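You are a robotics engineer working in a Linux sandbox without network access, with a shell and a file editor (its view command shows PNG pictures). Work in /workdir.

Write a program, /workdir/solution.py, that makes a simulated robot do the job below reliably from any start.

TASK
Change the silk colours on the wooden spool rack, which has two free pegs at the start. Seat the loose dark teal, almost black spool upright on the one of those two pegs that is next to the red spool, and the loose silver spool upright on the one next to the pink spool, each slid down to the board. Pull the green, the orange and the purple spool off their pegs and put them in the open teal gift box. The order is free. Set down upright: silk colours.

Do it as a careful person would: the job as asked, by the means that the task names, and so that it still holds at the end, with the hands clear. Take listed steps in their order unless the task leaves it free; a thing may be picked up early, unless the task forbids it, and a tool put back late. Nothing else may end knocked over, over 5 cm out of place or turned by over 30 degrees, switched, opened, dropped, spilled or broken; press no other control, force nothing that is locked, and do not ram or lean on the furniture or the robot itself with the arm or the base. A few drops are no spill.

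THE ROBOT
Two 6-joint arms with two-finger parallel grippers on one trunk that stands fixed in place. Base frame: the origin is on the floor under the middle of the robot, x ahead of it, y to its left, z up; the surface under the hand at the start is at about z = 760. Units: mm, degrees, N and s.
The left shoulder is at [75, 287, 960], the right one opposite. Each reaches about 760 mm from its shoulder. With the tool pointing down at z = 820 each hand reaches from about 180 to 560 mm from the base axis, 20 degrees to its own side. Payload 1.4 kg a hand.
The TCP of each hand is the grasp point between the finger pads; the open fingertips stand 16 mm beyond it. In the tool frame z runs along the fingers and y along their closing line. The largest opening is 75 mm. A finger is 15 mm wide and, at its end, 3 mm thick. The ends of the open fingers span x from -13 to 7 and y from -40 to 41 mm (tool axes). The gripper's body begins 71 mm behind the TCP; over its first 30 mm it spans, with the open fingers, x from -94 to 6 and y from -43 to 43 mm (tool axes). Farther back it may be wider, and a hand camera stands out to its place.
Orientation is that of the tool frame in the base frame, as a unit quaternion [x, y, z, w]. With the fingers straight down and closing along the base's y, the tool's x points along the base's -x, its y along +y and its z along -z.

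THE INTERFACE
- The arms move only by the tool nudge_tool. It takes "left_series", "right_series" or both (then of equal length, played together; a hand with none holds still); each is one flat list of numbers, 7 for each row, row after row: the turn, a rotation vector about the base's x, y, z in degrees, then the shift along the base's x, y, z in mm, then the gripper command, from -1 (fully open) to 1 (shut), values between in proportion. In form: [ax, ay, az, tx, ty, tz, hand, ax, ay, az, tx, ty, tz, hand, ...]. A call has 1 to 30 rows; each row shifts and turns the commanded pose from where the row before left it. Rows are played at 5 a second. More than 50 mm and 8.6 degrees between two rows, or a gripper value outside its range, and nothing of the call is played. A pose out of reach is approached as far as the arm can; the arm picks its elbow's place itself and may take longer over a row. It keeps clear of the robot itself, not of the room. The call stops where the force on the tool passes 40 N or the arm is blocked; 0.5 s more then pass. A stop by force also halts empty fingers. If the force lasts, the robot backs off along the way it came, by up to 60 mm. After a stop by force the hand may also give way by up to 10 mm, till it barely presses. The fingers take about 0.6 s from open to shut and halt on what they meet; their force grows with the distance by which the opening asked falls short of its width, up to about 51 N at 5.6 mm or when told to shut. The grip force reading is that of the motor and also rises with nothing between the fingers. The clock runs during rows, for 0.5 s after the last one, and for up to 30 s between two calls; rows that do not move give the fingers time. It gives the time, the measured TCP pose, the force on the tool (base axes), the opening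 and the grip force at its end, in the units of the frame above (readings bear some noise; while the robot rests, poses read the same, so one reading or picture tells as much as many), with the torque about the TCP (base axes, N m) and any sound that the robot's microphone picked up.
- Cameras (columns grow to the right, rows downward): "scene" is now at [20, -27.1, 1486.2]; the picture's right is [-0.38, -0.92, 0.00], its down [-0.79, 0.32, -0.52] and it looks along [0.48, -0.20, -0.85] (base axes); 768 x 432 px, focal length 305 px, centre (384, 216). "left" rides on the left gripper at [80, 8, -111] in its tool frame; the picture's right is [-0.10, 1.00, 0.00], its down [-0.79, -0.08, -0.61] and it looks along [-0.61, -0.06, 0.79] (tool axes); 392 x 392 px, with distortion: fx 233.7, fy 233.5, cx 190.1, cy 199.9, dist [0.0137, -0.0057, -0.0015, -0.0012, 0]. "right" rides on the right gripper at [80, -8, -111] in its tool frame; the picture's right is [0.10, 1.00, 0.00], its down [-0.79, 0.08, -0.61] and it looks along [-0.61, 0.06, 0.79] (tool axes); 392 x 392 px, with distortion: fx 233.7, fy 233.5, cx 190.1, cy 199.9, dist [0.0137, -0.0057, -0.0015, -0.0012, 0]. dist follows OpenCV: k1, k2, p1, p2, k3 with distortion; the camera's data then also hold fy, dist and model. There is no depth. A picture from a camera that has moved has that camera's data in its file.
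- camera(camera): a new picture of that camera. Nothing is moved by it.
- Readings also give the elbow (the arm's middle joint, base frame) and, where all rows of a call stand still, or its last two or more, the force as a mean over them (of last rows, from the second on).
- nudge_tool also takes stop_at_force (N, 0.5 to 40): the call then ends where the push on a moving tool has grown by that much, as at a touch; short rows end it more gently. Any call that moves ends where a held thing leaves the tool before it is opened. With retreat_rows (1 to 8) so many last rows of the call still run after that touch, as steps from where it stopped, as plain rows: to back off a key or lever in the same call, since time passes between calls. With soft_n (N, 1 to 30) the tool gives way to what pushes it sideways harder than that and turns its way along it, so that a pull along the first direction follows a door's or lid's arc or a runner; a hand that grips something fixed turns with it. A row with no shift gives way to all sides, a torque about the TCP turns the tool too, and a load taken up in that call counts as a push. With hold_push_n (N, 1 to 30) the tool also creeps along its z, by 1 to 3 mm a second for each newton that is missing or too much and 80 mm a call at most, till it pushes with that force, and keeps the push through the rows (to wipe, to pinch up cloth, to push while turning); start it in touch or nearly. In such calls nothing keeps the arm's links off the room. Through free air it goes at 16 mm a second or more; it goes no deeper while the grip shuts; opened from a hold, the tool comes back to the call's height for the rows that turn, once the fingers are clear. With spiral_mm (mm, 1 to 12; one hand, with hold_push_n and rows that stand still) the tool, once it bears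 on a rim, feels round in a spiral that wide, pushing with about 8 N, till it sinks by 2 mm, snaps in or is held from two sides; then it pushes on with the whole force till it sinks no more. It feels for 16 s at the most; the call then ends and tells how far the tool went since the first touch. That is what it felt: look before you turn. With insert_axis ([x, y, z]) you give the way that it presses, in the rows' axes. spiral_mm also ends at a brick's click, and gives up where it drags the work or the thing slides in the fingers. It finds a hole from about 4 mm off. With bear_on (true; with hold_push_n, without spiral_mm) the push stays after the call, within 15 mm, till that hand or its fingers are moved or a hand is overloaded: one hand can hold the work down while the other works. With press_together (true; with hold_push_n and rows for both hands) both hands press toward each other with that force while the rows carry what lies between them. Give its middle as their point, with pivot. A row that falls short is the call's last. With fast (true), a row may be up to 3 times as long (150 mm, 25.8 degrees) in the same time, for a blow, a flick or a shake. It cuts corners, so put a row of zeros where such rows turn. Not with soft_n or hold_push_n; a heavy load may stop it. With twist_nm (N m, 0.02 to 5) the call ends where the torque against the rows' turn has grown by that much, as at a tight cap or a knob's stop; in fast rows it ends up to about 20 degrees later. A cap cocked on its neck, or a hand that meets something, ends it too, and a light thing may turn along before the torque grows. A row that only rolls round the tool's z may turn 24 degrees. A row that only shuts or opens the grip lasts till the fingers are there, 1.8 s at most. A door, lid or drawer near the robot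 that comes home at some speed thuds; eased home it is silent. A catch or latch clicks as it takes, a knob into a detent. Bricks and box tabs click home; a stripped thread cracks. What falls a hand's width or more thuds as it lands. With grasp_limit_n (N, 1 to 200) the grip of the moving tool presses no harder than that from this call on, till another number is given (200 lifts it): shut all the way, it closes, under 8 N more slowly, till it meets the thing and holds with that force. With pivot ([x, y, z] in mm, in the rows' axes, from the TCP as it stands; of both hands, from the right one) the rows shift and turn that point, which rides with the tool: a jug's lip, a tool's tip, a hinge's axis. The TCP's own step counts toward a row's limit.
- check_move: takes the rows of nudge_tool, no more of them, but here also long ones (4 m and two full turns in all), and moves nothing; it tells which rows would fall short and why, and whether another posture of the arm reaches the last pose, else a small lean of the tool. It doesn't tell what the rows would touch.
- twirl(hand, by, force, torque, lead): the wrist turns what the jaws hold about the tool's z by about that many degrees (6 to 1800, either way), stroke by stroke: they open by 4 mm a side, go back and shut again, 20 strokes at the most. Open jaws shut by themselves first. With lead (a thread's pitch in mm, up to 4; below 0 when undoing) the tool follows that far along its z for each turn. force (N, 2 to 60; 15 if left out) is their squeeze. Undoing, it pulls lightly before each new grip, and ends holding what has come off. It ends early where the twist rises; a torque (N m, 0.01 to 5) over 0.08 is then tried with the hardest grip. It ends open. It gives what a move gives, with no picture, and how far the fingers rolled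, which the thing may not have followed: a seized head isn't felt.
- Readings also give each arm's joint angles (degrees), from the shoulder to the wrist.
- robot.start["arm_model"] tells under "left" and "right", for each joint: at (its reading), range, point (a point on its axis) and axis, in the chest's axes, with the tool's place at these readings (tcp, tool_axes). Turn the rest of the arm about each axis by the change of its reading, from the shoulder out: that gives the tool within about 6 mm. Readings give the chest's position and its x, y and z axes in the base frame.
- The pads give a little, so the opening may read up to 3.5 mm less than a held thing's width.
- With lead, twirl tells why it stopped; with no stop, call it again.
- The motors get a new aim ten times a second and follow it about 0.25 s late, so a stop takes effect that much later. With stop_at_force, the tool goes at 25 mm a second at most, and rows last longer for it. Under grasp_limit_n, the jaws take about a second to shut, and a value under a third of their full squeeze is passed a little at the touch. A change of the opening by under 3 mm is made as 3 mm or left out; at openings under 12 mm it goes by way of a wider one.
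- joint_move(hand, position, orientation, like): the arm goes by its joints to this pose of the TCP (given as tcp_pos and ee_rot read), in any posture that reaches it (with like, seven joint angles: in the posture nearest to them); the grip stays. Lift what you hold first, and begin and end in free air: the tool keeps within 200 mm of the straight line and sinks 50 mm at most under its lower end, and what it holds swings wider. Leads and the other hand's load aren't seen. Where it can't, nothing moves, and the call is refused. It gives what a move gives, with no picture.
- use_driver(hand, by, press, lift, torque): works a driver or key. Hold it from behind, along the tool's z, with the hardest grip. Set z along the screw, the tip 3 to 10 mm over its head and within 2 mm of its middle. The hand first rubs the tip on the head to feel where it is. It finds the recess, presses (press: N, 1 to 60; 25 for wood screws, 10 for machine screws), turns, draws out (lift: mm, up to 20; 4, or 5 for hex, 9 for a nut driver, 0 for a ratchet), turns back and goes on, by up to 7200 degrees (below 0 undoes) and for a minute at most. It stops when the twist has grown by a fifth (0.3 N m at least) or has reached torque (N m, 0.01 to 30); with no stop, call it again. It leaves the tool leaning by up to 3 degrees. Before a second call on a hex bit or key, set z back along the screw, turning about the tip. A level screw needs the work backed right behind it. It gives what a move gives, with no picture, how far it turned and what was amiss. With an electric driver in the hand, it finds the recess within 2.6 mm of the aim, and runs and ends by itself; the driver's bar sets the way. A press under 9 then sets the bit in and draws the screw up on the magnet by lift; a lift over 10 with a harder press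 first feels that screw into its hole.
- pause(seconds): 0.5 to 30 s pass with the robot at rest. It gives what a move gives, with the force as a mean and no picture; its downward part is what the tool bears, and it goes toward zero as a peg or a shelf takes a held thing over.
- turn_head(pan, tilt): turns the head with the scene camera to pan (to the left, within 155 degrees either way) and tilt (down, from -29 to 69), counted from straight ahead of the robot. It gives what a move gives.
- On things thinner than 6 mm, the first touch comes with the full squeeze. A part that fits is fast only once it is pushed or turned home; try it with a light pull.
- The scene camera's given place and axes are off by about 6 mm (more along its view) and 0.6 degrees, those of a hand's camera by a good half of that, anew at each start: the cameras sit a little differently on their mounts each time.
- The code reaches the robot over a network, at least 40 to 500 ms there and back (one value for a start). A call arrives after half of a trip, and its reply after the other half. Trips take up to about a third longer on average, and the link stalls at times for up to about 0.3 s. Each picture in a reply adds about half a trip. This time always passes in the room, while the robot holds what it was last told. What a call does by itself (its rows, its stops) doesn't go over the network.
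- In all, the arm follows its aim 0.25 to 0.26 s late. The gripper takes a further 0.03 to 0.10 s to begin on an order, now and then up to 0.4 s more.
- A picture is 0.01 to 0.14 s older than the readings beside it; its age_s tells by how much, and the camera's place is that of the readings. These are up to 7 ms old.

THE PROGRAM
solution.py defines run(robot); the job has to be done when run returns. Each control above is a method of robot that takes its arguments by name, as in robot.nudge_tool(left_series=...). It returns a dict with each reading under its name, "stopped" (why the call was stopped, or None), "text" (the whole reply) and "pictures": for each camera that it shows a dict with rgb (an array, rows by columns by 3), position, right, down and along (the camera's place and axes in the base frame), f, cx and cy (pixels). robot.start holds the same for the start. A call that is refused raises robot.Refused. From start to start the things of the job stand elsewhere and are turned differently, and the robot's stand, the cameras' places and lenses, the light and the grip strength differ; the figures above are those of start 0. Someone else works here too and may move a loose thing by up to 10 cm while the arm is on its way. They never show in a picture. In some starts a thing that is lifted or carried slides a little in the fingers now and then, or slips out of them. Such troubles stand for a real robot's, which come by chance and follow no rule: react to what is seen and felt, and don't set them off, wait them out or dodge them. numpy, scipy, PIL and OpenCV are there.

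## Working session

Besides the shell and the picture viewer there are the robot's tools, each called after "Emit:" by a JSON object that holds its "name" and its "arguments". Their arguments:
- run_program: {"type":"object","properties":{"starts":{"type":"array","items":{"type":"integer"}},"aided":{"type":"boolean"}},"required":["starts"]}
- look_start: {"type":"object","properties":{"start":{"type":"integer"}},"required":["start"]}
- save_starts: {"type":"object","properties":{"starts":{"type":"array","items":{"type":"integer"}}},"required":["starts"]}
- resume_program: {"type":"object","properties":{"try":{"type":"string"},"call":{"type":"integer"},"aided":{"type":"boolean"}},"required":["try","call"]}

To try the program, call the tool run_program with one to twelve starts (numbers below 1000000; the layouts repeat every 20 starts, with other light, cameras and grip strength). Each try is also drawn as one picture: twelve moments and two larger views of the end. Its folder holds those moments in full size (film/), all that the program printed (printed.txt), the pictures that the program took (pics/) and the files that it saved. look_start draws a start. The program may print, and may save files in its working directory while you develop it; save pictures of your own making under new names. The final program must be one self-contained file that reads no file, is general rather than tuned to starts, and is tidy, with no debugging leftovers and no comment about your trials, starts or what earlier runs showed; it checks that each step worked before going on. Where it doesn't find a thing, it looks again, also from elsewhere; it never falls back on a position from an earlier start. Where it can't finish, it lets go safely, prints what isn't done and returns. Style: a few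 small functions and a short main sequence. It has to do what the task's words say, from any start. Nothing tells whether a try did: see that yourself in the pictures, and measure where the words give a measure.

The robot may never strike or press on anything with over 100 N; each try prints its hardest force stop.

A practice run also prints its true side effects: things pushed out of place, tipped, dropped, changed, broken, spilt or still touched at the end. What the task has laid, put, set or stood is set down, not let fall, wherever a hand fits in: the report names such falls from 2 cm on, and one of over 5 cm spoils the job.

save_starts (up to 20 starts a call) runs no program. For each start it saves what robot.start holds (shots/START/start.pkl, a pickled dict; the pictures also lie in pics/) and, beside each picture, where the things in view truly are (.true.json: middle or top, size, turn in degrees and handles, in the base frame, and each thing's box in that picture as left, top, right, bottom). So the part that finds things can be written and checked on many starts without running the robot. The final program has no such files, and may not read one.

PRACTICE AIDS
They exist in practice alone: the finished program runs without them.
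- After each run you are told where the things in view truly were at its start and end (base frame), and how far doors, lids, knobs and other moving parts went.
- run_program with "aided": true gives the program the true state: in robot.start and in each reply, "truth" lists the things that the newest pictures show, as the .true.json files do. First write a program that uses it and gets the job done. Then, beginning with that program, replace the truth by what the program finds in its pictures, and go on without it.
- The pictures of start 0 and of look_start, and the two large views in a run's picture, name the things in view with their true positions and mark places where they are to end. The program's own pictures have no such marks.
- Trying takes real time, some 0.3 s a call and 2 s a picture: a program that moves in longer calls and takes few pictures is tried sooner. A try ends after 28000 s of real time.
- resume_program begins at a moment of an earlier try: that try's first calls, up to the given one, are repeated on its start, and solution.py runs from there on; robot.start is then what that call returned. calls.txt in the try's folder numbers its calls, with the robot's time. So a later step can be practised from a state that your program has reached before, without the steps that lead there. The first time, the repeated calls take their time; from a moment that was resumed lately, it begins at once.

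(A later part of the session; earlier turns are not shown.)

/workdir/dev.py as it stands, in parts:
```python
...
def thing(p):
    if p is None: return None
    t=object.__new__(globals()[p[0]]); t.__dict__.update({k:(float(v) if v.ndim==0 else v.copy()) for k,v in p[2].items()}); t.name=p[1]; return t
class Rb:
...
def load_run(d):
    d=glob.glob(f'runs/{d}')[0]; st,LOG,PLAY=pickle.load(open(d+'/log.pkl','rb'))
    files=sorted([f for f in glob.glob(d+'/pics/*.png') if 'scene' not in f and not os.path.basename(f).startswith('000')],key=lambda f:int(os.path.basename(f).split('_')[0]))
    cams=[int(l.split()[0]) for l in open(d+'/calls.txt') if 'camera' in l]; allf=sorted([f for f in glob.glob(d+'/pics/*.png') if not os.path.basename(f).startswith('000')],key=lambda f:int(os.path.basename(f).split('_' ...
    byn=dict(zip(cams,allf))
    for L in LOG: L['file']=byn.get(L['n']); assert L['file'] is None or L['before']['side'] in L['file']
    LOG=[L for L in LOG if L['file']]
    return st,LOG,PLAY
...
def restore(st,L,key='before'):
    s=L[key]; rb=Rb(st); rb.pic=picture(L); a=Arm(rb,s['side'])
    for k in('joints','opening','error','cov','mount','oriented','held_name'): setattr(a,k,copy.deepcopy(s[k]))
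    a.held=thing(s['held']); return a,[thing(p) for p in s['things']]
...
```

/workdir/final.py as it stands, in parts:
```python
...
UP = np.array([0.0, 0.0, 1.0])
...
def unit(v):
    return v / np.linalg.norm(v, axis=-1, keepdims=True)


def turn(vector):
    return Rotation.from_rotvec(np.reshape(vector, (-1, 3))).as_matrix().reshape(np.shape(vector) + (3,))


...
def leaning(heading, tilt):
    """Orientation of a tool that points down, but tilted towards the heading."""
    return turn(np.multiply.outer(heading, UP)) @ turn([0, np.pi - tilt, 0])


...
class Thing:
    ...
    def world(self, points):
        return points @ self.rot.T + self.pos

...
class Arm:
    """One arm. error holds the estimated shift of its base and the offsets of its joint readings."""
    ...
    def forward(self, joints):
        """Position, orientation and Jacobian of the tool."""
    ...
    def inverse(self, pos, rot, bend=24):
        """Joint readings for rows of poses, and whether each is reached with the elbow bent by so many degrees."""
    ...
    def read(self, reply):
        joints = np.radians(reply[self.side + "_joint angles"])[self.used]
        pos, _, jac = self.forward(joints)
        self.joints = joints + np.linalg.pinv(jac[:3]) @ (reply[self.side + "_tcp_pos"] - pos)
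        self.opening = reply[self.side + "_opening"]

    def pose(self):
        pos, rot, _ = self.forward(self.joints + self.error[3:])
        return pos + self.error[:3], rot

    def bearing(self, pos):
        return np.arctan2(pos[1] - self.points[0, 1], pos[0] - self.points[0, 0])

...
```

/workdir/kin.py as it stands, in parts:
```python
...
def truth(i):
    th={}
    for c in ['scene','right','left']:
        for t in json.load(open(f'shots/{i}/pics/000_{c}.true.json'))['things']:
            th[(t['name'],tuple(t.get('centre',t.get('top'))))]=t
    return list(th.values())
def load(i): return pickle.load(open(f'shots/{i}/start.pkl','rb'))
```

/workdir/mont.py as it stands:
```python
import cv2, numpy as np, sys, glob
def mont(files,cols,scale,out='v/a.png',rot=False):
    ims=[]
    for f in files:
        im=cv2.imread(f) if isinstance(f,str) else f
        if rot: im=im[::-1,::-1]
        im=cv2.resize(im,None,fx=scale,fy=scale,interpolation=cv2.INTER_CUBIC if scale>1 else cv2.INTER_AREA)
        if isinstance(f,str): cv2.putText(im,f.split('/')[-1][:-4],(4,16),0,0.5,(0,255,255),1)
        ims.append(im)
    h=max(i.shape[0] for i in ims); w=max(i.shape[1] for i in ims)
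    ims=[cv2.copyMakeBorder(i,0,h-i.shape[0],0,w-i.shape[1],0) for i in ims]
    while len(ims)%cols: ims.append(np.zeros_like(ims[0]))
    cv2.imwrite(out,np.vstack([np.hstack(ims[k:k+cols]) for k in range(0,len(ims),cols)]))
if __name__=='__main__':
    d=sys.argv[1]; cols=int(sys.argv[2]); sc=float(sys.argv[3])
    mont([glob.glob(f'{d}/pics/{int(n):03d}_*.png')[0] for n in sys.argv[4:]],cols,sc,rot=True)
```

View /workdir/v/a.png

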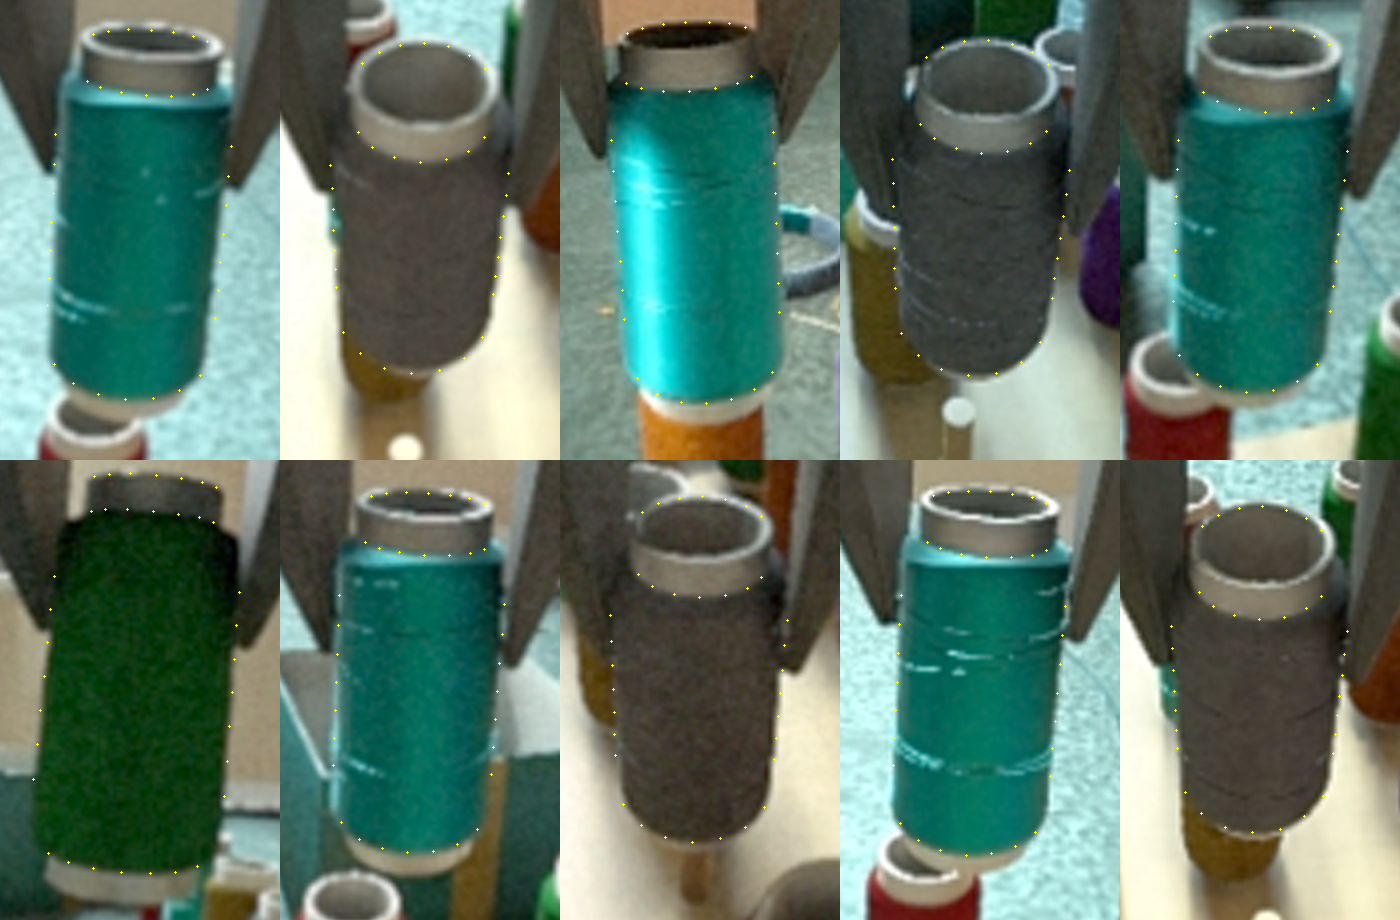

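```bash
cd /workdir && cat > t16.py <<'E'
exec(open('dev.py').read())
for s in (1,3,7,12,13,16):
    st,LOG,_=load_run(f'008_start{s}'); th=kin.truth(s); rk=[t for t in th if t['name']=='spool rack'][0]; first=None
    for L in LOG:
        if not L['after']['held']: first=None; continue
        a,W=restore(st,L,'after'); b=W[0]
        r=[x for x in L['truth'] if x['name']=='spool rack']; rk=r[0] if r else rk
        Rz=b.rot@turn(np.radians(rk['yaw'])*UP).T
        if Rz[0,0]<0: Rz=Rz@turn(np.pi*UP)
        T=lambda p:b.pos+Rz@(np.array(p)-np.r_[rk['centre'][:2],760])
        pos,rot=a.pose()
        if first is None: first=thing(L['before']['held']); print(s,a.side,a.held_name,'op',a.opening,'r',round(first.radius,2))
        c=lambda h:pos+rot@h.world(28.5*UP)
        x=min([x for x in L['truth'] if 'silk' in x['name']],key=lambda x:np.linalg.norm(T(x['centre'])-c(first)))
        hd=unit(np.cross(rot[:,1],UP)); F=np.array([hd,np.cross(UP,hd),UP])
        print('   ',L['n'],int(pos[2]),'grasp',F@(c(first)-T(x['centre'])),'fit',F@(c(a.held)-T(x['centre'])),x['size'],{k:v for k,v in x.items() if k not in('name','centre','size','box')})
E
python3 t16.py
```

```text
1 right teal op 25.2 r 13.17
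    40 921 grasp [-0.7  -0.19  0.46] fit [-0.08 -0.03  0.77] [25.0, 25.0, 57.0] {'yaw': -103.0, 'tilt': 1, 'foot_top_z': [871.0, 928.0]}
    43 922 grasp [-0.46 -0.23  0.73] fit [0.12 0.06 1.04] [25.0, 25.0, 57.0] {'yaw': -104.0, 'tilt': 2, 'foot_top_z': [871.0, 928.0]}
    48 896 grasp [-0.08  0.15  0.46] fit [0.72 0.38 0.71] [25.0, 25.0, 57.0] {'yaw': -104.0, 'tilt': 2, 'foot_top_z': [845.0, 903.0]}
    53 878 grasp [0.19 0.11 0.05] fit [0.59 0.6  0.47] [25.0, 25.0, 57.0] {'yaw': -104.0, 'tilt': 1, 'foot_top_z': [827.0, 885.0]}
    58 847 grasp [-0.21  0.1  -0.55] fit [ 1.25  0.62 -0.35] [25.0, 25.0, 57.0] {'yaw': -103.0, 'tilt': 1, 'foot_top_z': [797.0, 855.0]}
1 right silver op 26.9 r 13.06
    102 918 grasp [ 1.52 -0.17  0.16] fit [-0.09 -0.23  0.47] [26.0, 26.0, 57.0] {'yaw': 0.0, 'tilt': 0, 'foot_top_z': [865.0, 922.0]}
    108 916 grasp [1.15 0.06 0.54] fit [-1.17  0.08  1.48] [26.0, 26.0, 57.0] {'yaw': 0.0, 'tilt': 0, 'foot_top_z': [863.0, 920.0]}
    111 916 grasp [1.03 0.22 0.39] fit [-1.91  0.32  1.86] [26.0, 26.0, 57.0] {'yaw': 1.0, 'tilt': 0, 'foot_top_z': [863.0, 920.0]}
    115 895 grasp [1.25 0.05 0.57] fit [-0.99 -0.02  1.51] [26.0, 26.0, 57.0] {'yaw': 1.0, 'tilt': 0, 'foot_top_z': [842.0, 899.0]}
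    122 915 grasp [1.61 0.03 0.6 ] fit [-2.55  0.35  3.36] [26.0, 26.0, 57.0] {'yaw': 0.0, 'tilt': 0, 'foot_top_z': [862.0, 919.0]}
    124 914 grasp [ 1.89 -0.2   0.88] fit [-2.11  0.07  3.39] [26.0, 26.0, 57.0] {'yaw': 0.0, 'tilt': 0, 'foot_top_z': [862.0, 919.0]}
    128 895 grasp [1.88 0.15 0.75] fit [-0.59  0.12  1.94] [26.0, 26.0, 57.0] {'yaw': 1.0, 'tilt': 1, 'foot_top_z': [842.0, 900.0]}
3 left teal op 24.6 r 11.68
    47 914 grasp [-0.55  0.09  4.11] fit [-4.98  0.27  2.64] [25.0, 25.0, 57.0] {'yaw': 92.0, 'tilt': 1, 'foot_top_z': [860.0, 917.0]}
    49 913 grasp [-0.07 -0.19  3.64] fit [-4.97  0.05  2.3 ] [25.0, 25.0, 57.0] {'yaw': 91.0, 'tilt': 0, 'foot_top_z': [860.0, 917.0]}
    55 892 grasp [-0.77 -0.25  3.69] fit [-5.   -0.12  1.95] [25.0, 25.0, 57.0] {'yaw': 92.0, 'tilt': 1, 'foot_top_z': [839.0, 896.0]}
    59 881 grasp [-0.26  0.15  3.43] fit [-4.57  0.18  1.59] [25.0, 25.0, 57.0] {'yaw': 92.0, 'tilt': 0, 'foot_top_z': [828.0, 885.0]}
    76 919 grasp [-2.26 -0.74  5.37] fit [-6.57 -0.49  2.18] [25.0, 25.0, 57.0] {'yaw': 93.0, 'tilt': 2, 'foot_top_z': [863.0, 922.0]}
    81 919 grasp [-1.97 -0.46  4.83] fit [-5.49 -0.21  1.29] [25.0, 25.0, 57.0] {'yaw': 92.0, 'tilt': 1, 'foot_top_z': [864.0, 922.0]}
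    87 899 grasp [-1.61 -0.53  4.87] fit [-5.16 -0.37  1.32] [25.0, 25.0, 57.0] {'yaw': 92.0, 'tilt': 0, 'foot_top_z': [843.0, 901.0]}
    94 881 grasp [-1.21 -0.54  5.33] fit [-4.8  -0.42  1.82] [25.0, 25.0, 57.0] {'yaw': 92.0, 'tilt': 0, 'foot_top_z': [826.0, 883.0]}
    110 952 grasp [0.17 1.19 5.62] fit [-5.66  1.12  3.48] [25.0, 25.0, 57.0] {'yaw': 93.0, 'tilt': 16, 'foot_top_z': [893.0, 957.0]}
    113 912 grasp [0.07 0.54 4.51] fit [-5.42  0.66  1.25] [25.0, 25.0, 57.0] {'yaw': 92.0, 'tilt': 2, 'foot_top_z': [857.0, 915.0]}
    118 915 grasp [ 0.66 -0.05  4.21] fit [-4.75  0.15  0.85] [25.0, 25.0, 57.0] {'yaw': 92.0, 'tilt': 1, 'foot_top_z': [860.0, 918.0]}
    124 895 grasp [ 0.82 -0.12  4.57] fit [-4.74  0.06  1.3 ] [25.0, 25.0, 57.0] {'yaw': 92.0, 'tilt': 2, 'foot_top_z': [840.0, 898.0]}
    129 882 grasp [0.93 0.02 4.43] fit [-4.43  0.2   1.04] [25.0, 25.0, 57.0] {'yaw': 92.0, 'tilt': 1, 'foot_top_z': [827.0, 885.0]}
    134 851 grasp [2.06 0.31 4.74] fit [-2.78  0.37  1.05] [25.0, 25.0, 57.0] {'yaw': 92.0, 'tilt': 1, 'foot_top_z': [797.0, 854.0]}
3 right silver op 27.1 r 13.06
    177 916 grasp [-2.55  0.2   1.21] fit [-3.47  0.27  2.32] [26.0, 26.0, 57.0] {'yaw': -140.0, 'tilt': 1, 'foot_top_z': [866.0, 924.0]}
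    184 890 grasp [-2.3 -0.2  1.3] fit [-5.92 -0.1   5.77] [26.0, 26.0, 57.0] {'yaw': -141.0, 'tilt': 0, 'foot_top_z': [840.0, 897.0]}
    189 889 grasp [-2.67  0.19  1.65] fit [-6.35  0.44  6.25] [26.0, 26.0, 57.0] {'yaw': -141.0, 'tilt': 2, 'foot_top_z': [838.0, 896.0]}
    193 872 grasp [-2.47 -0.2   1.38] fit [-6.05 -0.07  6.15] [26.0, 26.0, 57.0] {'yaw': -141.0, 'tilt': 2, 'foot_top_z': [822.0, 880.0]}
7 right teal op 25.8 r 12.41
    42 917 grasp [-2.25 -0.38  0.56] fit [-3.14 -0.04  1.26] [25.0, 25.0, 57.0] {'yaw': -145.0, 'tilt': 1, 'foot_top_z': [865.0, 923.0]}
    47 919 grasp [-2.5  -0.5   1.09] fit [-2.42 -0.4   1.28] [25.0, 25.0, 57.0] {'yaw': -146.0, 'tilt': 1, 'foot_top_z': [868.0, 925.0]}
    57 899 grasp [-1.79 -0.28  0.19] fit [-2.33 -0.14  0.72] [25.0, 25.0, 57.0] {'yaw': -146.0, 'tilt': 1, 'foot_top_z': [848.0, 905.0]}
    62 881 grasp [-1.11 -0.54  0.44] fit [-2.19 -0.25  1.29] [25.0, 25.0, 57.0] {'yaw': -146.0, 'tilt': 0, 'foot_top_z': [829.0, 887.0]}
    71 847 grasp [-2.04 -0.72  0.4 ] fit [-3.18 -0.42  1.33] [25.0, 25.0, 57.0] {'yaw': -146.0, 'tilt': 0, 'foot_top_z': [795.0, 853.0]}
7 right silver op 25.5 r 13.12
    120 916 grasp [-1.7  -0.83  0.86] fit [-3.41 -0.86  2.85] [26.0, 26.0, 57.0] {'yaw': -27.0, 'tilt': 0, 'foot_top_z': [866.0, 924.0]}
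    127 893 grasp [-1.91 -0.53  0.45] fit [-4.41 -0.42  3.36] [26.0, 26.0, 57.0] {'yaw': -27.0, 'tilt': 1, 'foot_top_z': [843.0, 900.0]}
    135 918 grasp [-1.66 -0.17  5.27] fit [-3.54 -0.45  7.35] [26.0, 26.0, 57.0] {'yaw': -27.0, 'tilt': 1, 'foot_top_z': [864.0, 921.0]}
    139 917 grasp [-2.63 -0.41  5.13] fit [-3.64 -0.59  5.38] [26.0, 26.0, 57.0] {'yaw': -26.0, 'tilt': 6, 'foot_top_z': [862.0, 922.0]}
    141 919 grasp [-1.75 -0.29  5.68] fit [ 0.6  -0.42  2.09] [26.0, 26.0, 57.0] {'yaw': -26.0, 'tilt': 8, 'foot_top_z': [863.0, 924.0]}
    151 895 grasp [-2.42  0.03  5.15] fit [ 2.26  0.13 -0.2 ] [26.0, 26.0, 57.0] {'yaw': -27.0, 'tilt': 10, 'foot_top_z': [839.0, 901.0]}
    157 884 grasp [-2.44 -0.89  5.09] fit [ 2.74 -0.66 -0.2 ] [26.0, 26.0, 57.0] {'yaw': -27.0, 'tilt': 12, 'foot_top_z': [828.0, 891.0]}
    161 851 grasp [-2.31 -0.09  4.18] fit [ 3.15  0.15 -1.31] [26.0, 26.0, 57.0] {'yaw': -27.0, 'tilt': 12, 'foot_top_z': [795.0, 858.0]}
7 right green op 26.7 r 13.33
    218 916 grasp [-2.94  0.31  3.93] fit [-2.52  0.14  4.11] [27.0, 27.0, 57.0] {'yaw': -154.0, 'tilt': 1, 'foot_top_z': [865.0, 922.0]}
    221 912 grasp [-3.62 -0.01  1.5 ] fit [-3.1  -0.21  1.72] [27.0, 27.0, 57.0] {'yaw': -154.0, 'tilt': 0, 'foot_top_z': [864.0, 921.0]}
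    229 845 grasp [-4.01  0.78  0.03] fit [-3.53  0.61  0.23] [27.0, 27.0, 57.0] {'yaw': -154.0, 'tilt': 1, 'foot_top_z': [797.0, 854.0]}
12 right teal op 26.0 r 12.56
    40 921 grasp [-0.   -1.21 -0.01] fit [-1.27 -1.28  0.74] [25.0, 25.0, 57.0] {'yaw': -7.0, 'tilt': 1, 'foot_top_z': [873.0, 931.0]}
    45 923 grasp [ 0.62 -0.96  0.21] fit [-0.97 -0.99  1.06] [25.0, 25.0, 57.0] {'yaw': -7.0, 'tilt': 1, 'foot_top_z': [875.0, 933.0]}
    55 891 grasp [ 0.51 -0.59  0.37] fit [-1.57 -0.27  1.31] [25.0, 25.0, 57.0] {'yaw': -7.0, 'tilt': 1, 'foot_top_z': [844.0, 901.0]}
    60 878 grasp [ 0.87 -0.64 -0.39] fit [-1.05 -0.15  0.46] [25.0, 25.0, 57.0] {'yaw': -7.0, 'tilt': 1, 'foot_top_z': [830.0, 888.0]}
    65 844 grasp [ 0.53 -1.3  -0.13] fit [-1.06 -0.68  0.77] [25.0, 25.0, 57.0] {'yaw': -7.0, 'tilt': 1, 'foot_top_z': [796.0, 854.0]}
12 right silver op 26.9 r 13.16
    109 917 grasp [-0.07 -0.6  -0.04] fit [-1.72 -0.79  0.89] [26.0, 26.0, 57.0] {'yaw': 143.0, 'tilt': 1, 'foot_top_z': [867.0, 925.0]}
    115 892 grasp [-0.23 -0.17  0.49] fit [-2.32 -0.42  1.65] [26.0, 26.0, 57.0] {'yaw': 143.0, 'tilt': 0, 'foot_top_z': [842.0, 899.0]}
    120 879 grasp [-0.18 -0.12 -0.41] fit [-5.48 -0.47  3.99] [26.0, 26.0, 57.0] {'yaw': 144.0, 'tilt': 1, 'foot_top_z': [829.0, 887.0]}
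    123 879 grasp [ 0.32 -0.78  0.22] fit [-5.39 -1.05  5.46] [26.0, 26.0, 57.0] {'yaw': 144.0, 'tilt': 2, 'foot_top_z': [828.0, 886.0]}
    128 841 grasp [-0.13 -0.36 -0.16] fit [-3.62 -0.5   2.81] [26.0, 26.0, 57.0] {'yaw': 144.0, 'tilt': 3, 'foot_top_z': [791.0, 849.0]}
    131 841 grasp [ 0.01 -0.86 -0.26] fit [-2.26 -0.81  1.23] [26.0, 26.0, 57.0] {'yaw': 144.0, 'tilt': 1, 'foot_top_z': [791.0, 849.0]}
13 right teal op 26.0 r 12.41
    67 916 grasp [-4.74  0.04  1.18] fit [-4.16 -0.02  1.09] [25.0, 25.0, 57.0] {'yaw': -165.0, 'tilt': 1, 'foot_top_z': [863.0, 921.0]}
    72 916 grasp [-4.07 -0.2   1.22] fit [-3.34 -0.26  1.09] [25.0, 25.0, 57.0] {'yaw': -165.0, 'tilt': 1, 'foot_top_z': [863.0, 921.0]}
    77 897 grasp [-3.64  0.58  0.92] fit [-3.12  0.5   0.88] [25.0, 25.0, 57.0] {'yaw': -165.0, 'tilt': 1, 'foot_top_z': [844.0, 902.0]}
    87 877 grasp [-3.64  0.28  0.62] fit [-3.25  0.16  0.66] [25.0, 25.0, 57.0] {'yaw': -165.0, 'tilt': 1, 'foot_top_z': [825.0, 883.0]}
    91 850 grasp [-3.77  0.3   0.59] fit [-3.95  0.41  0.87] [25.0, 25.0, 57.0] {'yaw': -165.0, 'tilt': 1, 'foot_top_z': [798.0, 856.0]}
13 right silver op 26.7 r 13.29
    132 915 grasp [-1.12  0.33  0.57] fit [-1.97  0.49  1.06] [26.0, 26.0, 57.0] {'yaw': -75.0, 'tilt': 0, 'foot_top_z': [864.0, 921.0]}
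    134 915 grasp [-0.66 -0.12  0.74] fit [-1.97  0.04  1.83] [26.0, 26.0, 57.0] {'yaw': -75.0, 'tilt': 0, 'foot_top_z': [864.0, 921.0]}
16 right teal op 26.5 r 12.48
    46 918 grasp [-1.04 -0.56  0.42] fit [-2.07 -0.62  0.81] [25.0, 25.0, 57.0] {'yaw': 54.0, 'tilt': 0, 'foot_top_z': [871.0, 928.0]}
    51 922 grasp [-1.28 -0.69  0.69] fit [-2.42 -0.81  1.12] [25.0, 25.0, 57.0] {'yaw': 53.0, 'tilt': 2, 'foot_top_z': [875.0, 933.0]}
    56 892 grasp [-1.14 -0.22  1.07] fit [-2.32 -0.31  1.51] [25.0, 25.0, 57.0] {'yaw': 54.0, 'tilt': 1, 'foot_top_z': [845.0, 902.0]}
    64 876 grasp [-0.36 -0.49  0.89] fit [-2.15 -0.5   1.58] [25.0, 25.0, 57.0] {'yaw': 54.0, 'tilt': 2, 'foot_top_z': [829.0, 887.0]}
    71 838 grasp [-0.36 -0.43  0.49] fit [-2.04 -0.16  1.23] [25.0, 25.0, 57.0] {'yaw': 54.0, 'tilt': 0, 'foot_top_z': [792.0, 849.0]}
16 right silver op 26.2 r 13.11
    116 917 grasp [-0.63 -0.31  0.94] fit [-1.74 -0.13  2.03] [26.0, 26.0, 57.0] {'yaw': -74.0, 'tilt': 0, 'foot_top_z': [866.0, 923.0]}
    122 918 grasp [-0.47 -0.02  0.52] fit [-2.07  0.09  1.9 ] [26.0, 26.0, 57.0] {'yaw': -74.0, 'tilt': 0, 'foot_top_z': [867.0, 925.0]}
    127 919 grasp [-0.35 -0.63  1.18] fit [-2.79 -0.44  3.59] [26.0, 26.0, 57.0] {'yaw': -74.0, 'tilt': 0, 'foot_top_z': [868.0, 925.0]}
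    134 915 grasp [-0.13 -0.15  0.85] fit [-2.88 -0.03  3.72] [26.0, 26.0, 57.0] {'yaw': -74.0, 'tilt': 1, 'foot_top_z': [863.0, 920.0]}
    139 891 grasp [ 0.1  -0.46  0.67] fit [-2.86 -0.28  4.07] [26.0, 26.0, 57.0] {'yaw': -74.0, 'tilt': 1, 'foot_top_z': [840.0, 898.0]}
    143 876 grasp [-0.5  -0.38  0.67] fit [-3.54 -0.22  4.27] [26.0, 26.0, 57.0] {'yaw': -74.0, 'tilt': 1, 'foot_top_z': [825.0, 883.0]}
    147 843 grasp [-0.42  0.1   0.3 ] fit [-2.42  0.31  2.51] [26.0, 26.0, 57.0] {'yaw': -74.0, 'tilt': 2, 'foot_top_z': [792.0, 850.0]}
16 left green op 26.2 r 13.11
    200 918 grasp [0.36 3.72 1.46] fit [-0.87  3.61  1.27] [27.0, 27.0, 57.0] {'yaw': 165.0, 'tilt': 2, 'foot_top_z': [864.0, 922.0]}
    205 911 grasp [-0.31  3.89  1.43] fit [-1.51  3.78  1.25] [27.0, 27.0, 57.0] {'yaw': 166.0, 'tilt': 1, 'foot_top_z': [857.0, 915.0]}
    210 894 grasp [-0.23  3.67  1.8 ] fit [-1.48  3.56  1.62] [27.0, 27.0, 57.0] {'yaw': 166.0, 'tilt': 1, 'foot_top_z': [841.0, 898.0]}
    221 856 grasp [-0.07  3.15  0.67] fit [-1.35  3.33  0.51] [27.0, 27.0, 57.0] {'yaw': 166.0, 'tilt': 1, 'foot_top_z': [804.0, 861.0]}
    230 828 grasp [-0.57  1.88 -0.04] fit [-4.45  2.35 -0.75] [27.0, 27.0, 57.0] {'yaw': 166.0, 'tilt': 1, 'foot_top_z': [776.0, 834.0]}
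    233 829 grasp [-0.78  1.53  0.2 ] fit [-4.13  2.05  1.04] [27.0, 27.0, 57.0] {'yaw': 167.0, 'tilt': 4, 'foot_top_z': [776.0, 835.0]}
```

```bash
cd /workdir && cat > t17.py <<'E'
exec(open('dev.py').read())
sz={}
for i in range(20):
    th=kin.truth(i); st=kin.load(i); A=[Arm(Rb(st),s) for s in('left','right')]
    for t in th:
        if 'silk' in t['name'] or t['name'] in('gift box','spool rack'): sz.setdefault(t['name'],set()).add(tuple(t['size']))
    b=[t for t in th if t['name']=='gift box'][0]; r=[t for t in th if t['name']=='spool rack'][0]
    d=lambda p:[int(np.linalg.norm(np.array(p[:2])-a.points[0,:2])) for a in A]
    print(i,'box',b['centre'][:2],d(b['centre']),'yaw-bearing',int((b['yaw']-np.degrees(A[0].bearing(b['centre']))+45)%90-45),'rack',r['centre'][:2],r['yaw'],d(r['centre']))
print(sz); print(sorted({t['name'] for i in range(20) for t in kin.truth(i)}))
a=A[0]; print(a.points[0])
for bend in(42,29,24,18):
    out=[]
    for tilt in(0,20,30,40,50,60,70):
        rr=np.arange(450,780,5.); ok=a.inverse(np.c_[a.points[0,0]+rr,0*rr+a.points[0,1],0*rr+815],np.tile(leaning(0,np.radians(tilt)),(len(rr),1,1)),bend)[1]
        ok2=a.inverse(np.c_[a.points[0,0]+rr,0*rr+a.points[0,1],0*rr+915],np.tile(leaning(0,np.radians(tilt)),(len(rr),1,1)),bend)[1]
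        out.append((int(rr[ok].max()),int(rr[ok2].max(initial=0))))
    print(bend,out)
E
python3 t17.py
```

```text
0 box [623.0, 47.0] [617, 661] yaw-bearing -11 rack [465.0, -157.0] -135.0 [610, 429]
1 box [520.0, 171.0] [477, 658] yaw-bearing -30 rack [465.0, -86.0] -135.0 [559, 458]
2 box [682.0, 104.0] [652, 741] yaw-bearing 23 rack [465.0, -157.0] -135.0 [610, 429]
3 box [707.0, 84.0] [682, 752] yaw-bearing -16 rack [535.0, -86.0] -135.0 [612, 521]
4 box [643.0, 132.0] [607, 725] yaw-bearing 26 rack [535.0, -86.0] -135.0 [612, 521]
5 box [562.0, 115.0] [535, 651] yaw-bearing -27 rack [465.0, -157.0] -135.0 [610, 429]
6 box [597.0, 156.0] [555, 704] yaw-bearing -44 rack [500.0, -122.0] -135.0 [609, 474]
7 box [681.0, 93.0] [654, 734] yaw-bearing 0 rack [535.0, -157.0] -135.0 [659, 496]
8 box [627.0, 175.0] [580, 739] yaw-bearing -22 rack [465.0, -86.0] -135.0 [559, 457]
9 box [655.0, 144.0] [615, 742] yaw-bearing 41 rack [571.0, -122.0] -135.0 [662, 541]
10 box [716.0, 52.0] [701, 744] yaw-bearing -25 rack [535.0, -157.0] -135.0 [659, 496]
11 box [564.0, 65.0] [556, 622] yaw-bearing -24 rack [465.0, -157.0] -135.0 [610, 429]
12 box [742.0, 27.0] [734, 756] yaw-bearing -18 rack [571.0, -122.0] -135.0 [662, 540]
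13 box [603.0, 169.0] [558, 717] yaw-bearing -20 rack [535.0, -86.0] -135.0 [612, 520]
14 box [655.0, 163.0] [610, 753] yaw-bearing 5 rack [500.0, -51.0] -135.0 [562, 505]
15 box [640.0, 127.0] [605, 720] yaw-bearing -34 rack [465.0, -86.0] -135.0 [559, 458]
16 box [638.0, 141.0] [599, 726] yaw-bearing 24 rack [500.0, -122.0] -135.0 [609, 474]
17 box [651.0, 152.0] [609, 743] yaw-bearing -16 rack [500.0, -122.0] -135.0 [609, 474]
18 box [634.0, 199.0] [582, 760] yaw-bearing 4 rack [535.0, -86.0] -135.0 [612, 520]
19 box [718.0, 91.0] [690, 765] yaw-bearing -2 rack [500.0, -122.0] -135.0 [609, 474]
{'spare silk spool': {(25.0, 25.0, 57.0), (26.0, 26.0, 57.0)}, 'silk thread spool': {(28.0, 28.0, 57.0), (27.0, 27.0, 57.0), (25.0, 25.0, 57.0), (26.0, 26.0, 57.0)}, 'gift box': {(98.0, 98.0, 73.0)}, 'spool rack': {(300.0, 125.0, 62.0)}}
['fourth front peg', 'gift box', 'glue cap', 'second front peg', 'silk thread spool', 'spare silk spool', 'spool rack']
[ 60.04 300.01 919.  ]
42 [(465, 0), (550, 520), (595, 565), (635, 610), (670, 655), (705, 690), (730, 725)]
29 [(475, 0), (560, 530), (605, 575), (645, 620), (685, 665), (715, 705), (740, 735)]
24 [(480, 0), (565, 535), (605, 580), (650, 625), (685, 665), (720, 705), (740, 735)]
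18 [(480, 0), (565, 535), (610, 580), (650, 625), (690, 670), (720, 705), (745, 740)]
```

```bash
cd /workdir && cat > t18.py <<'E'
exec(open('dev.py').read())
import sys
st,LOG,PLAY=load_run(sys.argv[1]); np.set_printoptions(precision=2,suppress=True,floatmode='fixed',sign=' ')
A={s:Arm(Rb(st),s) for s in('left','right')}
for n,side,c0,j0,cm,j1,F in PLAY:
    if int(sys.argv[2])<=n<=int(sys.argv[3]):
        a=A[side]; print(n,side[0],len(cm),'dc',np.degrees(cm[-1]-c0),'dq',np.degrees(j1-j0),'lead',np.degrees(cm[-1]-j1),int(a.forward(j1)[0][2]))
E
python3 t18.py 008_start12 5 75
```

```text
5 r 27 dc [ 62.61  26.46 -15.03 -41.79  -0.40  -1.80] dq [ 62.14  26.39 -14.94 -41.85  -0.82  -1.49] lead [ 0.16  0.62 -0.57 -0.37  0.02 -0.40] 950
7 r 3 dc [ 0.00  0.00  0.00  0.00  0.00  0.00] dq [ 0.06  0.01  0.03 -0.38  0.01 -0.10] lead [ 0.10  0.61 -0.60  0.01  0.00 -0.30] 950
8 r 17 dc [ 19.31  37.52 -49.04   5.58   1.21  -4.78] dq [ 19.30  36.73 -47.88   4.72   1.30  -4.50] lead [ 0.11  1.40 -1.76  0.87 -0.09 -0.58] 912
10 r 2 dc [-0.18  1.76 -3.43  1.97 -0.15 -0.49] dq [-0.09  2.16 -4.23  2.39 -0.10 -0.90] lead [ 0.02  1.01 -0.96  0.46 -0.14 -0.17] 912
12 r 2 dc [-0.15 -0.17  0.30 -0.09 -0.03  0.40] dq [-0.14 -0.10  0.20 -0.20 -0.09  0.10] lead [ 0.01  0.94 -0.86  0.56 -0.08  0.13] 912
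13 r 5 dc [-0.01 -0.51  3.91 -3.27  0.06  0.30] dq [ 0.07 -0.20  3.70 -2.50  0.08  0.20] lead [-0.07  0.63 -0.65 -0.21 -0.11  0.23] 895
14 r 4 dc [-0.08 -0.41  3.39 -3.85 -0.02  0.10] dq [-0.12 -0.11  2.78 -3.92 -0.19  0.10] lead [-0.03  0.33 -0.04 -0.13  0.06  0.23] 886
15 r 5 dc [ 0.04 -0.15  3.30 -2.78  0.17  0.00] dq [ 0.08 -0.10  3.36 -2.98  0.11  0.20] lead [-0.06  0.28 -0.10  0.07  0.13  0.03] 872
16 r 5 dc [-0.03  0.33  2.24 -2.47  0.06 -0.20] dq [ 0.01 -0.03  2.22 -2.37  0.10 -0.20] lead [-0.10  0.64 -0.08 -0.04  0.09  0.04] 863
17 r 2 dc [-0.04  0.35  0.02 -0.10 -0.03  0.00] dq [-0.04 -0.01  0.77 -0.62 -0.02  0.01] lead [-0.10  1.00 -0.83  0.48  0.07  0.03] 859
19 r 2 dc [-0.30  0.57 -1.19  0.90 -0.33 -0.15] dq [-0.22  0.83 -1.61  1.28 -0.20 -0.00] lead [-0.19  0.74 -0.41  0.11 -0.06 -0.12] 859
20 r 5 dc [-0.09  0.28  2.23 -2.72 -0.13 -0.15] dq [ 0.01  0.13  2.45 -2.82  0.03 -0.01] lead [-0.28  0.89 -0.63  0.20 -0.22 -0.26] 847
21 r 5 dc [-0.09  0.78  1.24 -2.00 -0.16 -0.14] dq [-0.06  0.66  0.87 -1.70 -0.01 -0.10] lead [-0.31  1.02 -0.27 -0.10 -0.36 -0.31] 838
22 r 2 dc [-0.03  0.13  0.37 -0.30 -0.15 -0.05] dq [-0.12  0.39 -0.04 -0.28 -0.30 -0.30] lead [-0.22  0.75  0.14 -0.11 -0.22 -0.06] 835
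23 r 2 dc [ 0.09 -0.26  0.40 -0.02  0.15  0.25] dq [ 0.05 -0.02  0.19  0.20  0.09  0.30] lead [-0.19  0.51  0.34 -0.33 -0.15 -0.11] 834
25 r 4 dc [-0.06  0.08  2.67 -3.22 -0.28  0.05] dq [-0.09 -0.07  3.25 -3.46 -0.40  0.00] lead [-0.16  0.65 -0.23 -0.09 -0.03 -0.06] 821
26 r 4 dc [ 0.02  0.98  0.45 -1.62  0.13  0.05] dq [-0.01  0.52  0.66 -1.81  0.10  0.10] lead [-0.13  1.11 -0.44  0.10 -0.00 -0.11] 815
27 r 2 dc [ 0.03  0.45 -0.20  0.18  0.02 -0.05] dq [ 0.01  0.62  0.12 -0.19 -0.00  0.00] lead [-0.11  0.95 -0.77  0.47  0.02 -0.16] 808
29 r 3 dc [ 0.00  0.00  0.00  0.00  0.00  0.00] dq [ 0.01  0.06 -0.04  0.04 -0.00 -0.10] lead [-0.12  0.89 -0.73  0.43  0.03 -0.06] 808
30 r 4 dc [-0.00 -0.60 -0.68  1.28 -0.00 -0.00] dq [-0.04 -0.03 -0.77  1.44  0.01 -0.00] lead [-0.08  0.32 -0.63  0.27  0.02 -0.06] 810
31 r 5 dc [ 0.04 -1.13 -0.66  1.16 -0.01  0.00] dq [-0.00 -0.06 -0.85  1.23  0.00 -0.00] lead [-0.04 -0.75 -0.45  0.20  0.01 -0.06] 814
32 r 6 dc [ 0.04 -1.58 -0.67  1.29 -0.01  0.00] dq [ 0.02 -1.03 -0.64  1.37 -0.01  0.00] lead [-0.02 -1.30 -0.47  0.12  0.00 -0.06] 826
33 r 5 dc [ 0.02 -1.01 -0.97  1.32 -0.01  0.00] dq [-0.03 -1.10 -0.74  1.16 -0.09 -0.00] lead [ 0.03 -1.21 -0.70  0.27  0.08 -0.05] 839
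34 r 4 dc [ 0.05 -0.31 -1.27  1.60  0.08  0.00] dq [ 0.01 -0.41 -1.18  1.53 -0.00  0.00] lead [ 0.08 -1.10 -0.80  0.34  0.17 -0.05] 848
35 r 4 dc [ 0.04 -0.24 -1.24  1.56  0.09  0.00] dq [ 0.07 -0.37 -1.31  1.67  0.11 -0.10] lead [ 0.05 -0.98 -0.72  0.23  0.15  0.06] 856
36 r 3 dc [-0.02 -0.16 -1.19  1.44 -0.02  0.11] dq [ 0.03 -0.16 -1.16  1.36 -0.01  0.10] lead [-0.00 -0.98 -0.74  0.31  0.14  0.06] 863
37 r 8 dc [ -0.00   0.24 -12.27  12.03  -0.00  -0.00] dq [ -0.06  -0.20 -11.87  11.83  -0.11  -0.10] lead [ 0.06 -0.55 -1.14  0.51  0.25  0.16] 917
38 r 11 dc [-12.48   0.19   0.04   0.06   0.29   0.35] dq [-12.32  -1.00  -0.06   0.25   0.41   0.40] lead [-0.11  0.64 -1.05  0.32  0.13  0.11] 927
39 r 3 dc [-0.17  1.19  0.10 -0.19 -0.12 -0.05] dq [ 0.00  1.39 -1.28  0.54  0.10  0.00] lead [-0.28  0.44  0.33 -0.41 -0.08  0.06] 920
41 r 2 dc [-0.22 -1.01  1.92 -0.96  0.08 -0.40] dq [-0.37 -0.13  1.06 -0.59 -0.08 -0.01] lead [-0.13 -0.43  1.18 -0.79  0.07 -0.33] 916
42 r 2 dc [ 0.15 -0.87  0.85 -0.37  0.16 -0.40] dq [ 0.13 -0.42  1.62 -0.56  0.19 -0.60] lead [-0.11 -0.88  0.41 -0.59  0.04 -0.13] 911
43 r 3 dc [ 0.02 -0.45 -0.77  0.18 -0.03  0.20] dq [-0.04 -0.71 -0.05 -0.14 -0.02  0.01] lead [-0.04 -0.63 -0.30 -0.27  0.02  0.06] 919
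44 r 2 dc [ 0.06  0.24 -0.69  0.31 -0.02  0.20] dq [ 0.12  0.07 -0.88  0.41 -0.01  0.10] lead [-0.10 -0.46 -0.11 -0.38  0.01  0.16] 923
46 r 2 dc [ 0.04  0.06 -0.14  0.11 -0.24  0.16] dq [-0.04 -0.01 -0.01 -0.00 -0.19 -0.00] lead [-0.02 -0.39 -0.24 -0.27 -0.04  0.32] 923
47 r 2 dc [ 0.08  0.07 -0.13  0.11 -0.05  0.16] dq [-0.04 -0.02 -0.10  0.00  0.01  0.30] lead [ 0.10 -0.30 -0.26 -0.16 -0.10  0.19] 924
48 r 2 dc [ 0.12  0.09 -0.03  0.11 -0.06 -0.14] dq [ 0.16 -0.05  0.15 -0.06  0.08  0.00] lead [ 0.06 -0.17 -0.44  0.01 -0.24  0.05] 923
49 r 4 dc [-0.04 -0.32  2.99 -2.53 -0.14 -0.14] dq [-0.09 -0.11  2.27 -2.04 -0.28 -0.11] lead [ 0.11 -0.38  0.28 -0.48 -0.11  0.01] 914
50 r 5 dc [ 0.05 -0.45  3.61 -3.15  0.13 -0.03] dq [ 0.04 -0.24  3.38 -3.10 -0.01  0.00] lead [ 0.13 -0.60  0.51 -0.53  0.04 -0.02] 901
51 r 4 dc [ 0.01 -0.26  2.74 -2.51  0.14 -0.04] dq [ 0.09 -0.17  3.24 -2.67  0.10 -0.00] lead [ 0.05 -0.68  0.01 -0.36  0.07 -0.06] 887
52 r 2 dc [-0.07 -0.10 -0.48  0.15  0.04 -0.04] dq [-0.11  0.03 -0.08 -0.10  0.00 -0.00] lead [ 0.09 -0.81 -0.38 -0.11  0.11 -0.09] 888
53 r 2 dc [ 0.04 -0.12 -0.40  0.25  0.04 -0.03] dq [ 0.10  0.01 -1.02  0.52 -0.03  0.01] lead [ 0.03 -0.94  0.24 -0.38  0.17 -0.13] 893
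54 r 2 dc [-0.06 -0.12  0.61 -0.26  0.06 -0.04] dq [-0.12 -0.14  0.67 -0.36  0.00 -0.00] lead [ 0.09 -0.92  0.18 -0.28  0.23 -0.17] 891
56 r 4 dc [-0.05  0.44  0.88 -1.11 -0.06 -0.01] dq [ 0.07 -0.13  1.70 -1.47  0.01 -0.00] lead [-0.03 -0.35 -0.64  0.08  0.16 -0.18] 884
57 r 4 dc [-0.12  0.71  0.72 -1.32 -0.07 -0.01] dq [-0.05  0.05  0.39 -1.15  0.01 -0.01] lead [-0.09  0.31 -0.32 -0.09  0.08 -0.18] 884
58 r 3 dc [-0.06  0.66  0.32 -0.17 -0.08 -0.00] dq [-0.05  0.19  0.09 -0.21 -0.01 -0.10] lead [-0.10  0.77 -0.08 -0.04  0.01 -0.09] 882
59 r 2 dc [-0.01  0.47  0.24  0.04 -0.07  0.09] dq [-0.02  0.24  0.43 -0.09  0.00 -0.00] lead [-0.10  0.99 -0.27  0.09 -0.06  0.01] 876
61 r 4 dc [ 0.00  0.52  1.41 -1.68  0.17  0.05] dq [ 0.02  0.46  1.37 -1.60 -0.00  0.00] lead [-0.11  1.06 -0.23  0.00  0.11  0.05] 866
62 r 5 dc [-0.01  0.49  1.76 -2.23  0.17  0.05] dq [-0.00  0.67  1.44 -2.05  0.30  0.10] lead [-0.12  0.88  0.08 -0.18 -0.02  0.00] 854
63 r 4 dc [-0.01  0.36  1.83 -2.23 -0.13 -0.05] dq [ 0.06  0.22  2.18 -2.33  0.01 -0.00] lead [-0.20  1.02 -0.27 -0.08 -0.15 -0.04] 843
64 r 2 dc [-0.07  0.14 -0.35  0.10 -0.14 -0.05] dq [-0.09 -0.01  0.03 -0.07 -0.20  0.00] lead [-0.18  1.16 -0.64  0.09 -0.09 -0.09] 843
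66 r 5 dc [ 0.01  1.75 -0.84 -0.17  0.14 -0.01] dq [ 0.01  1.82 -0.43 -0.24 -0.00  0.00] lead [-0.18  1.09 -1.06  0.16  0.06 -0.10] 828
67 r 4 dc [-0.01  0.73  0.87 -2.01  0.15 -0.01] dq [-0.01  0.91  0.01 -0.99  0.00 -0.00] lead [-0.18  0.90 -0.20 -0.86  0.20 -0.11] 820
68 r 3 dc [ 0.00  0.00  0.00  0.00  0.00  0.00] dq [-0.01  0.02 -0.02 -0.03  0.00 -0.00] lead [-0.17  0.89 -0.18 -0.83  0.20 -0.11] 820
69 r 4 dc [ 0.01 -0.51 -0.78  1.32 -0.00  0.00] dq [-0.02 -0.04 -0.34  0.39  0.01 -0.00] lead [-0.15  0.42 -0.62  0.10  0.19 -0.11] 822
70 r 5 dc [ 0.03 -0.91 -1.33  2.27 -0.01  0.00] dq [-0.01 -0.03 -0.54  1.58 -0.02  0.01] lead [-0.11 -0.45 -1.41  0.79  0.21 -0.11] 823
71 r 6 dc [ 0.04 -1.27 -1.77  2.06  0.02 -0.00] dq [ 0.02 -1.19 -1.88  2.12  0.02 -0.01] lead [-0.09 -0.53 -1.29  0.73  0.20 -0.11] 843
72 r 4 dc [ 0.02 -0.42 -0.96  1.36 -0.01  0.00] dq [-0.03 -0.45 -0.41  0.97 -0.02 -0.09] lead [-0.05 -0.49 -1.85  1.12  0.22 -0.01] 848
73 r 9 dc [ -0.00  -0.04 -14.89  14.93  -0.00  -0.00] dq [ -0.06  -0.33 -15.69  15.34   0.02  -0.00] lead [ 0.01 -0.20 -1.05  0.71  0.20 -0.01] 921
75 r 3 dc [ 0.00  0.00  0.00  0.00  0.00  0.00] dq [-0.02  0.11 -0.82  0.67 -0.02  0.01] lead [ 0.02 -0.32 -0.24  0.04  0.22 -0.02] 924
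```

```bash
cd /workdir && cat > t19.py <<'E'
exec(open('dev.py').read())
np.set_printoptions(precision=2,suppress=True,floatmode='fixed',sign=' ')
for s in(1,3,7,12,13,16):
  st,LOG,PLAY=load_run(f'008_start{s}')
  for side in('left','right'):
    P=[p for p in PLAY if p[1]==side and len(p[4])<10]
    if len(P)<20: continue
    dq=np.degrees([p[5]-p[3] for p in P]); dc=np.degrees([p[4][-1]-p[4][max(0,len(p[4])-4)] for p in P]); ld=np.degrees([p[4][-1]-p[5] for p in P])
    o=[]
    for j in range(6):
        up=ld[(dq[:,j]>.35)&(dc[:,j]>0),j]; dn=ld[(dq[:,j]<-.35)&(dc[:,j]<0),j]
        f=lambda x:f'{np.median(x):5.2f}~{np.median(np.abs(x-np.median(x)))*1.5:.2f}' if len(x)>2 else '   -      '
        o.append(f(up)+'/'+f(dn))
    print(f'{s:2d}',side[0],' | '.join(o))
E
python3 t19.py
```

```text
 1 r    -      /   -       |  0.72~0.19/-1.08~0.14 |  0.30~0.24/-0.38~0.38 |  0.32~0.20/-0.27~0.23 |    -      /   -       |    -      /   -      
 3 l    -      /   -       |  0.68~0.19/-1.18~0.09 |  0.45~0.21/-0.36~0.33 |  0.20~0.47/-0.51~0.44 |    -      /   -       |  0.47~0.02/-0.20~0.01
 3 r    -      /   -       |  1.01~0.19/-0.28~0.37 | -0.08~0.50/-1.04~0.24 |  0.43~0.40/ 0.09~0.54 |    -      /   -       |    -      /   -      
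 7 r  0.21~0.28/   -       |  0.82~0.22/-0.86~0.12 | -0.05~0.36/-0.78~0.25 |  0.52~0.28/-0.08~0.39 |  0.24~0.15/-0.26~0.04 |  0.11~0.12/-0.27~0.07
12 r    -      /   -       |  0.86~0.23/-0.82~0.30 | -0.04~0.34/-0.74~0.45 |  0.27~0.35/-0.21~0.19 |    -      /   -       |    -      /   -      
13 r    -      /   -       |  0.67~0.17/-1.07~0.08 |  0.37~0.31/-0.47~0.27 |  0.29~0.43/-0.39~0.35 |    -      /   -       |  0.20~0.04/   -      
16 l    -      /   -       |  0.75~0.30/-1.02~0.12 |  0.38~0.61/-0.09~0.64 |  0.13~0.41/-0.60~0.42 |  0.03~0.10/   -       |    -      /   -      
16 r    -      /   -       |  0.64~0.30/-0.91~0.24 |  0.25~0.41/-0.64~0.40 |  0.32~0.40/-0.31~0.31 |    -      /   -       |    -      /   -      
```

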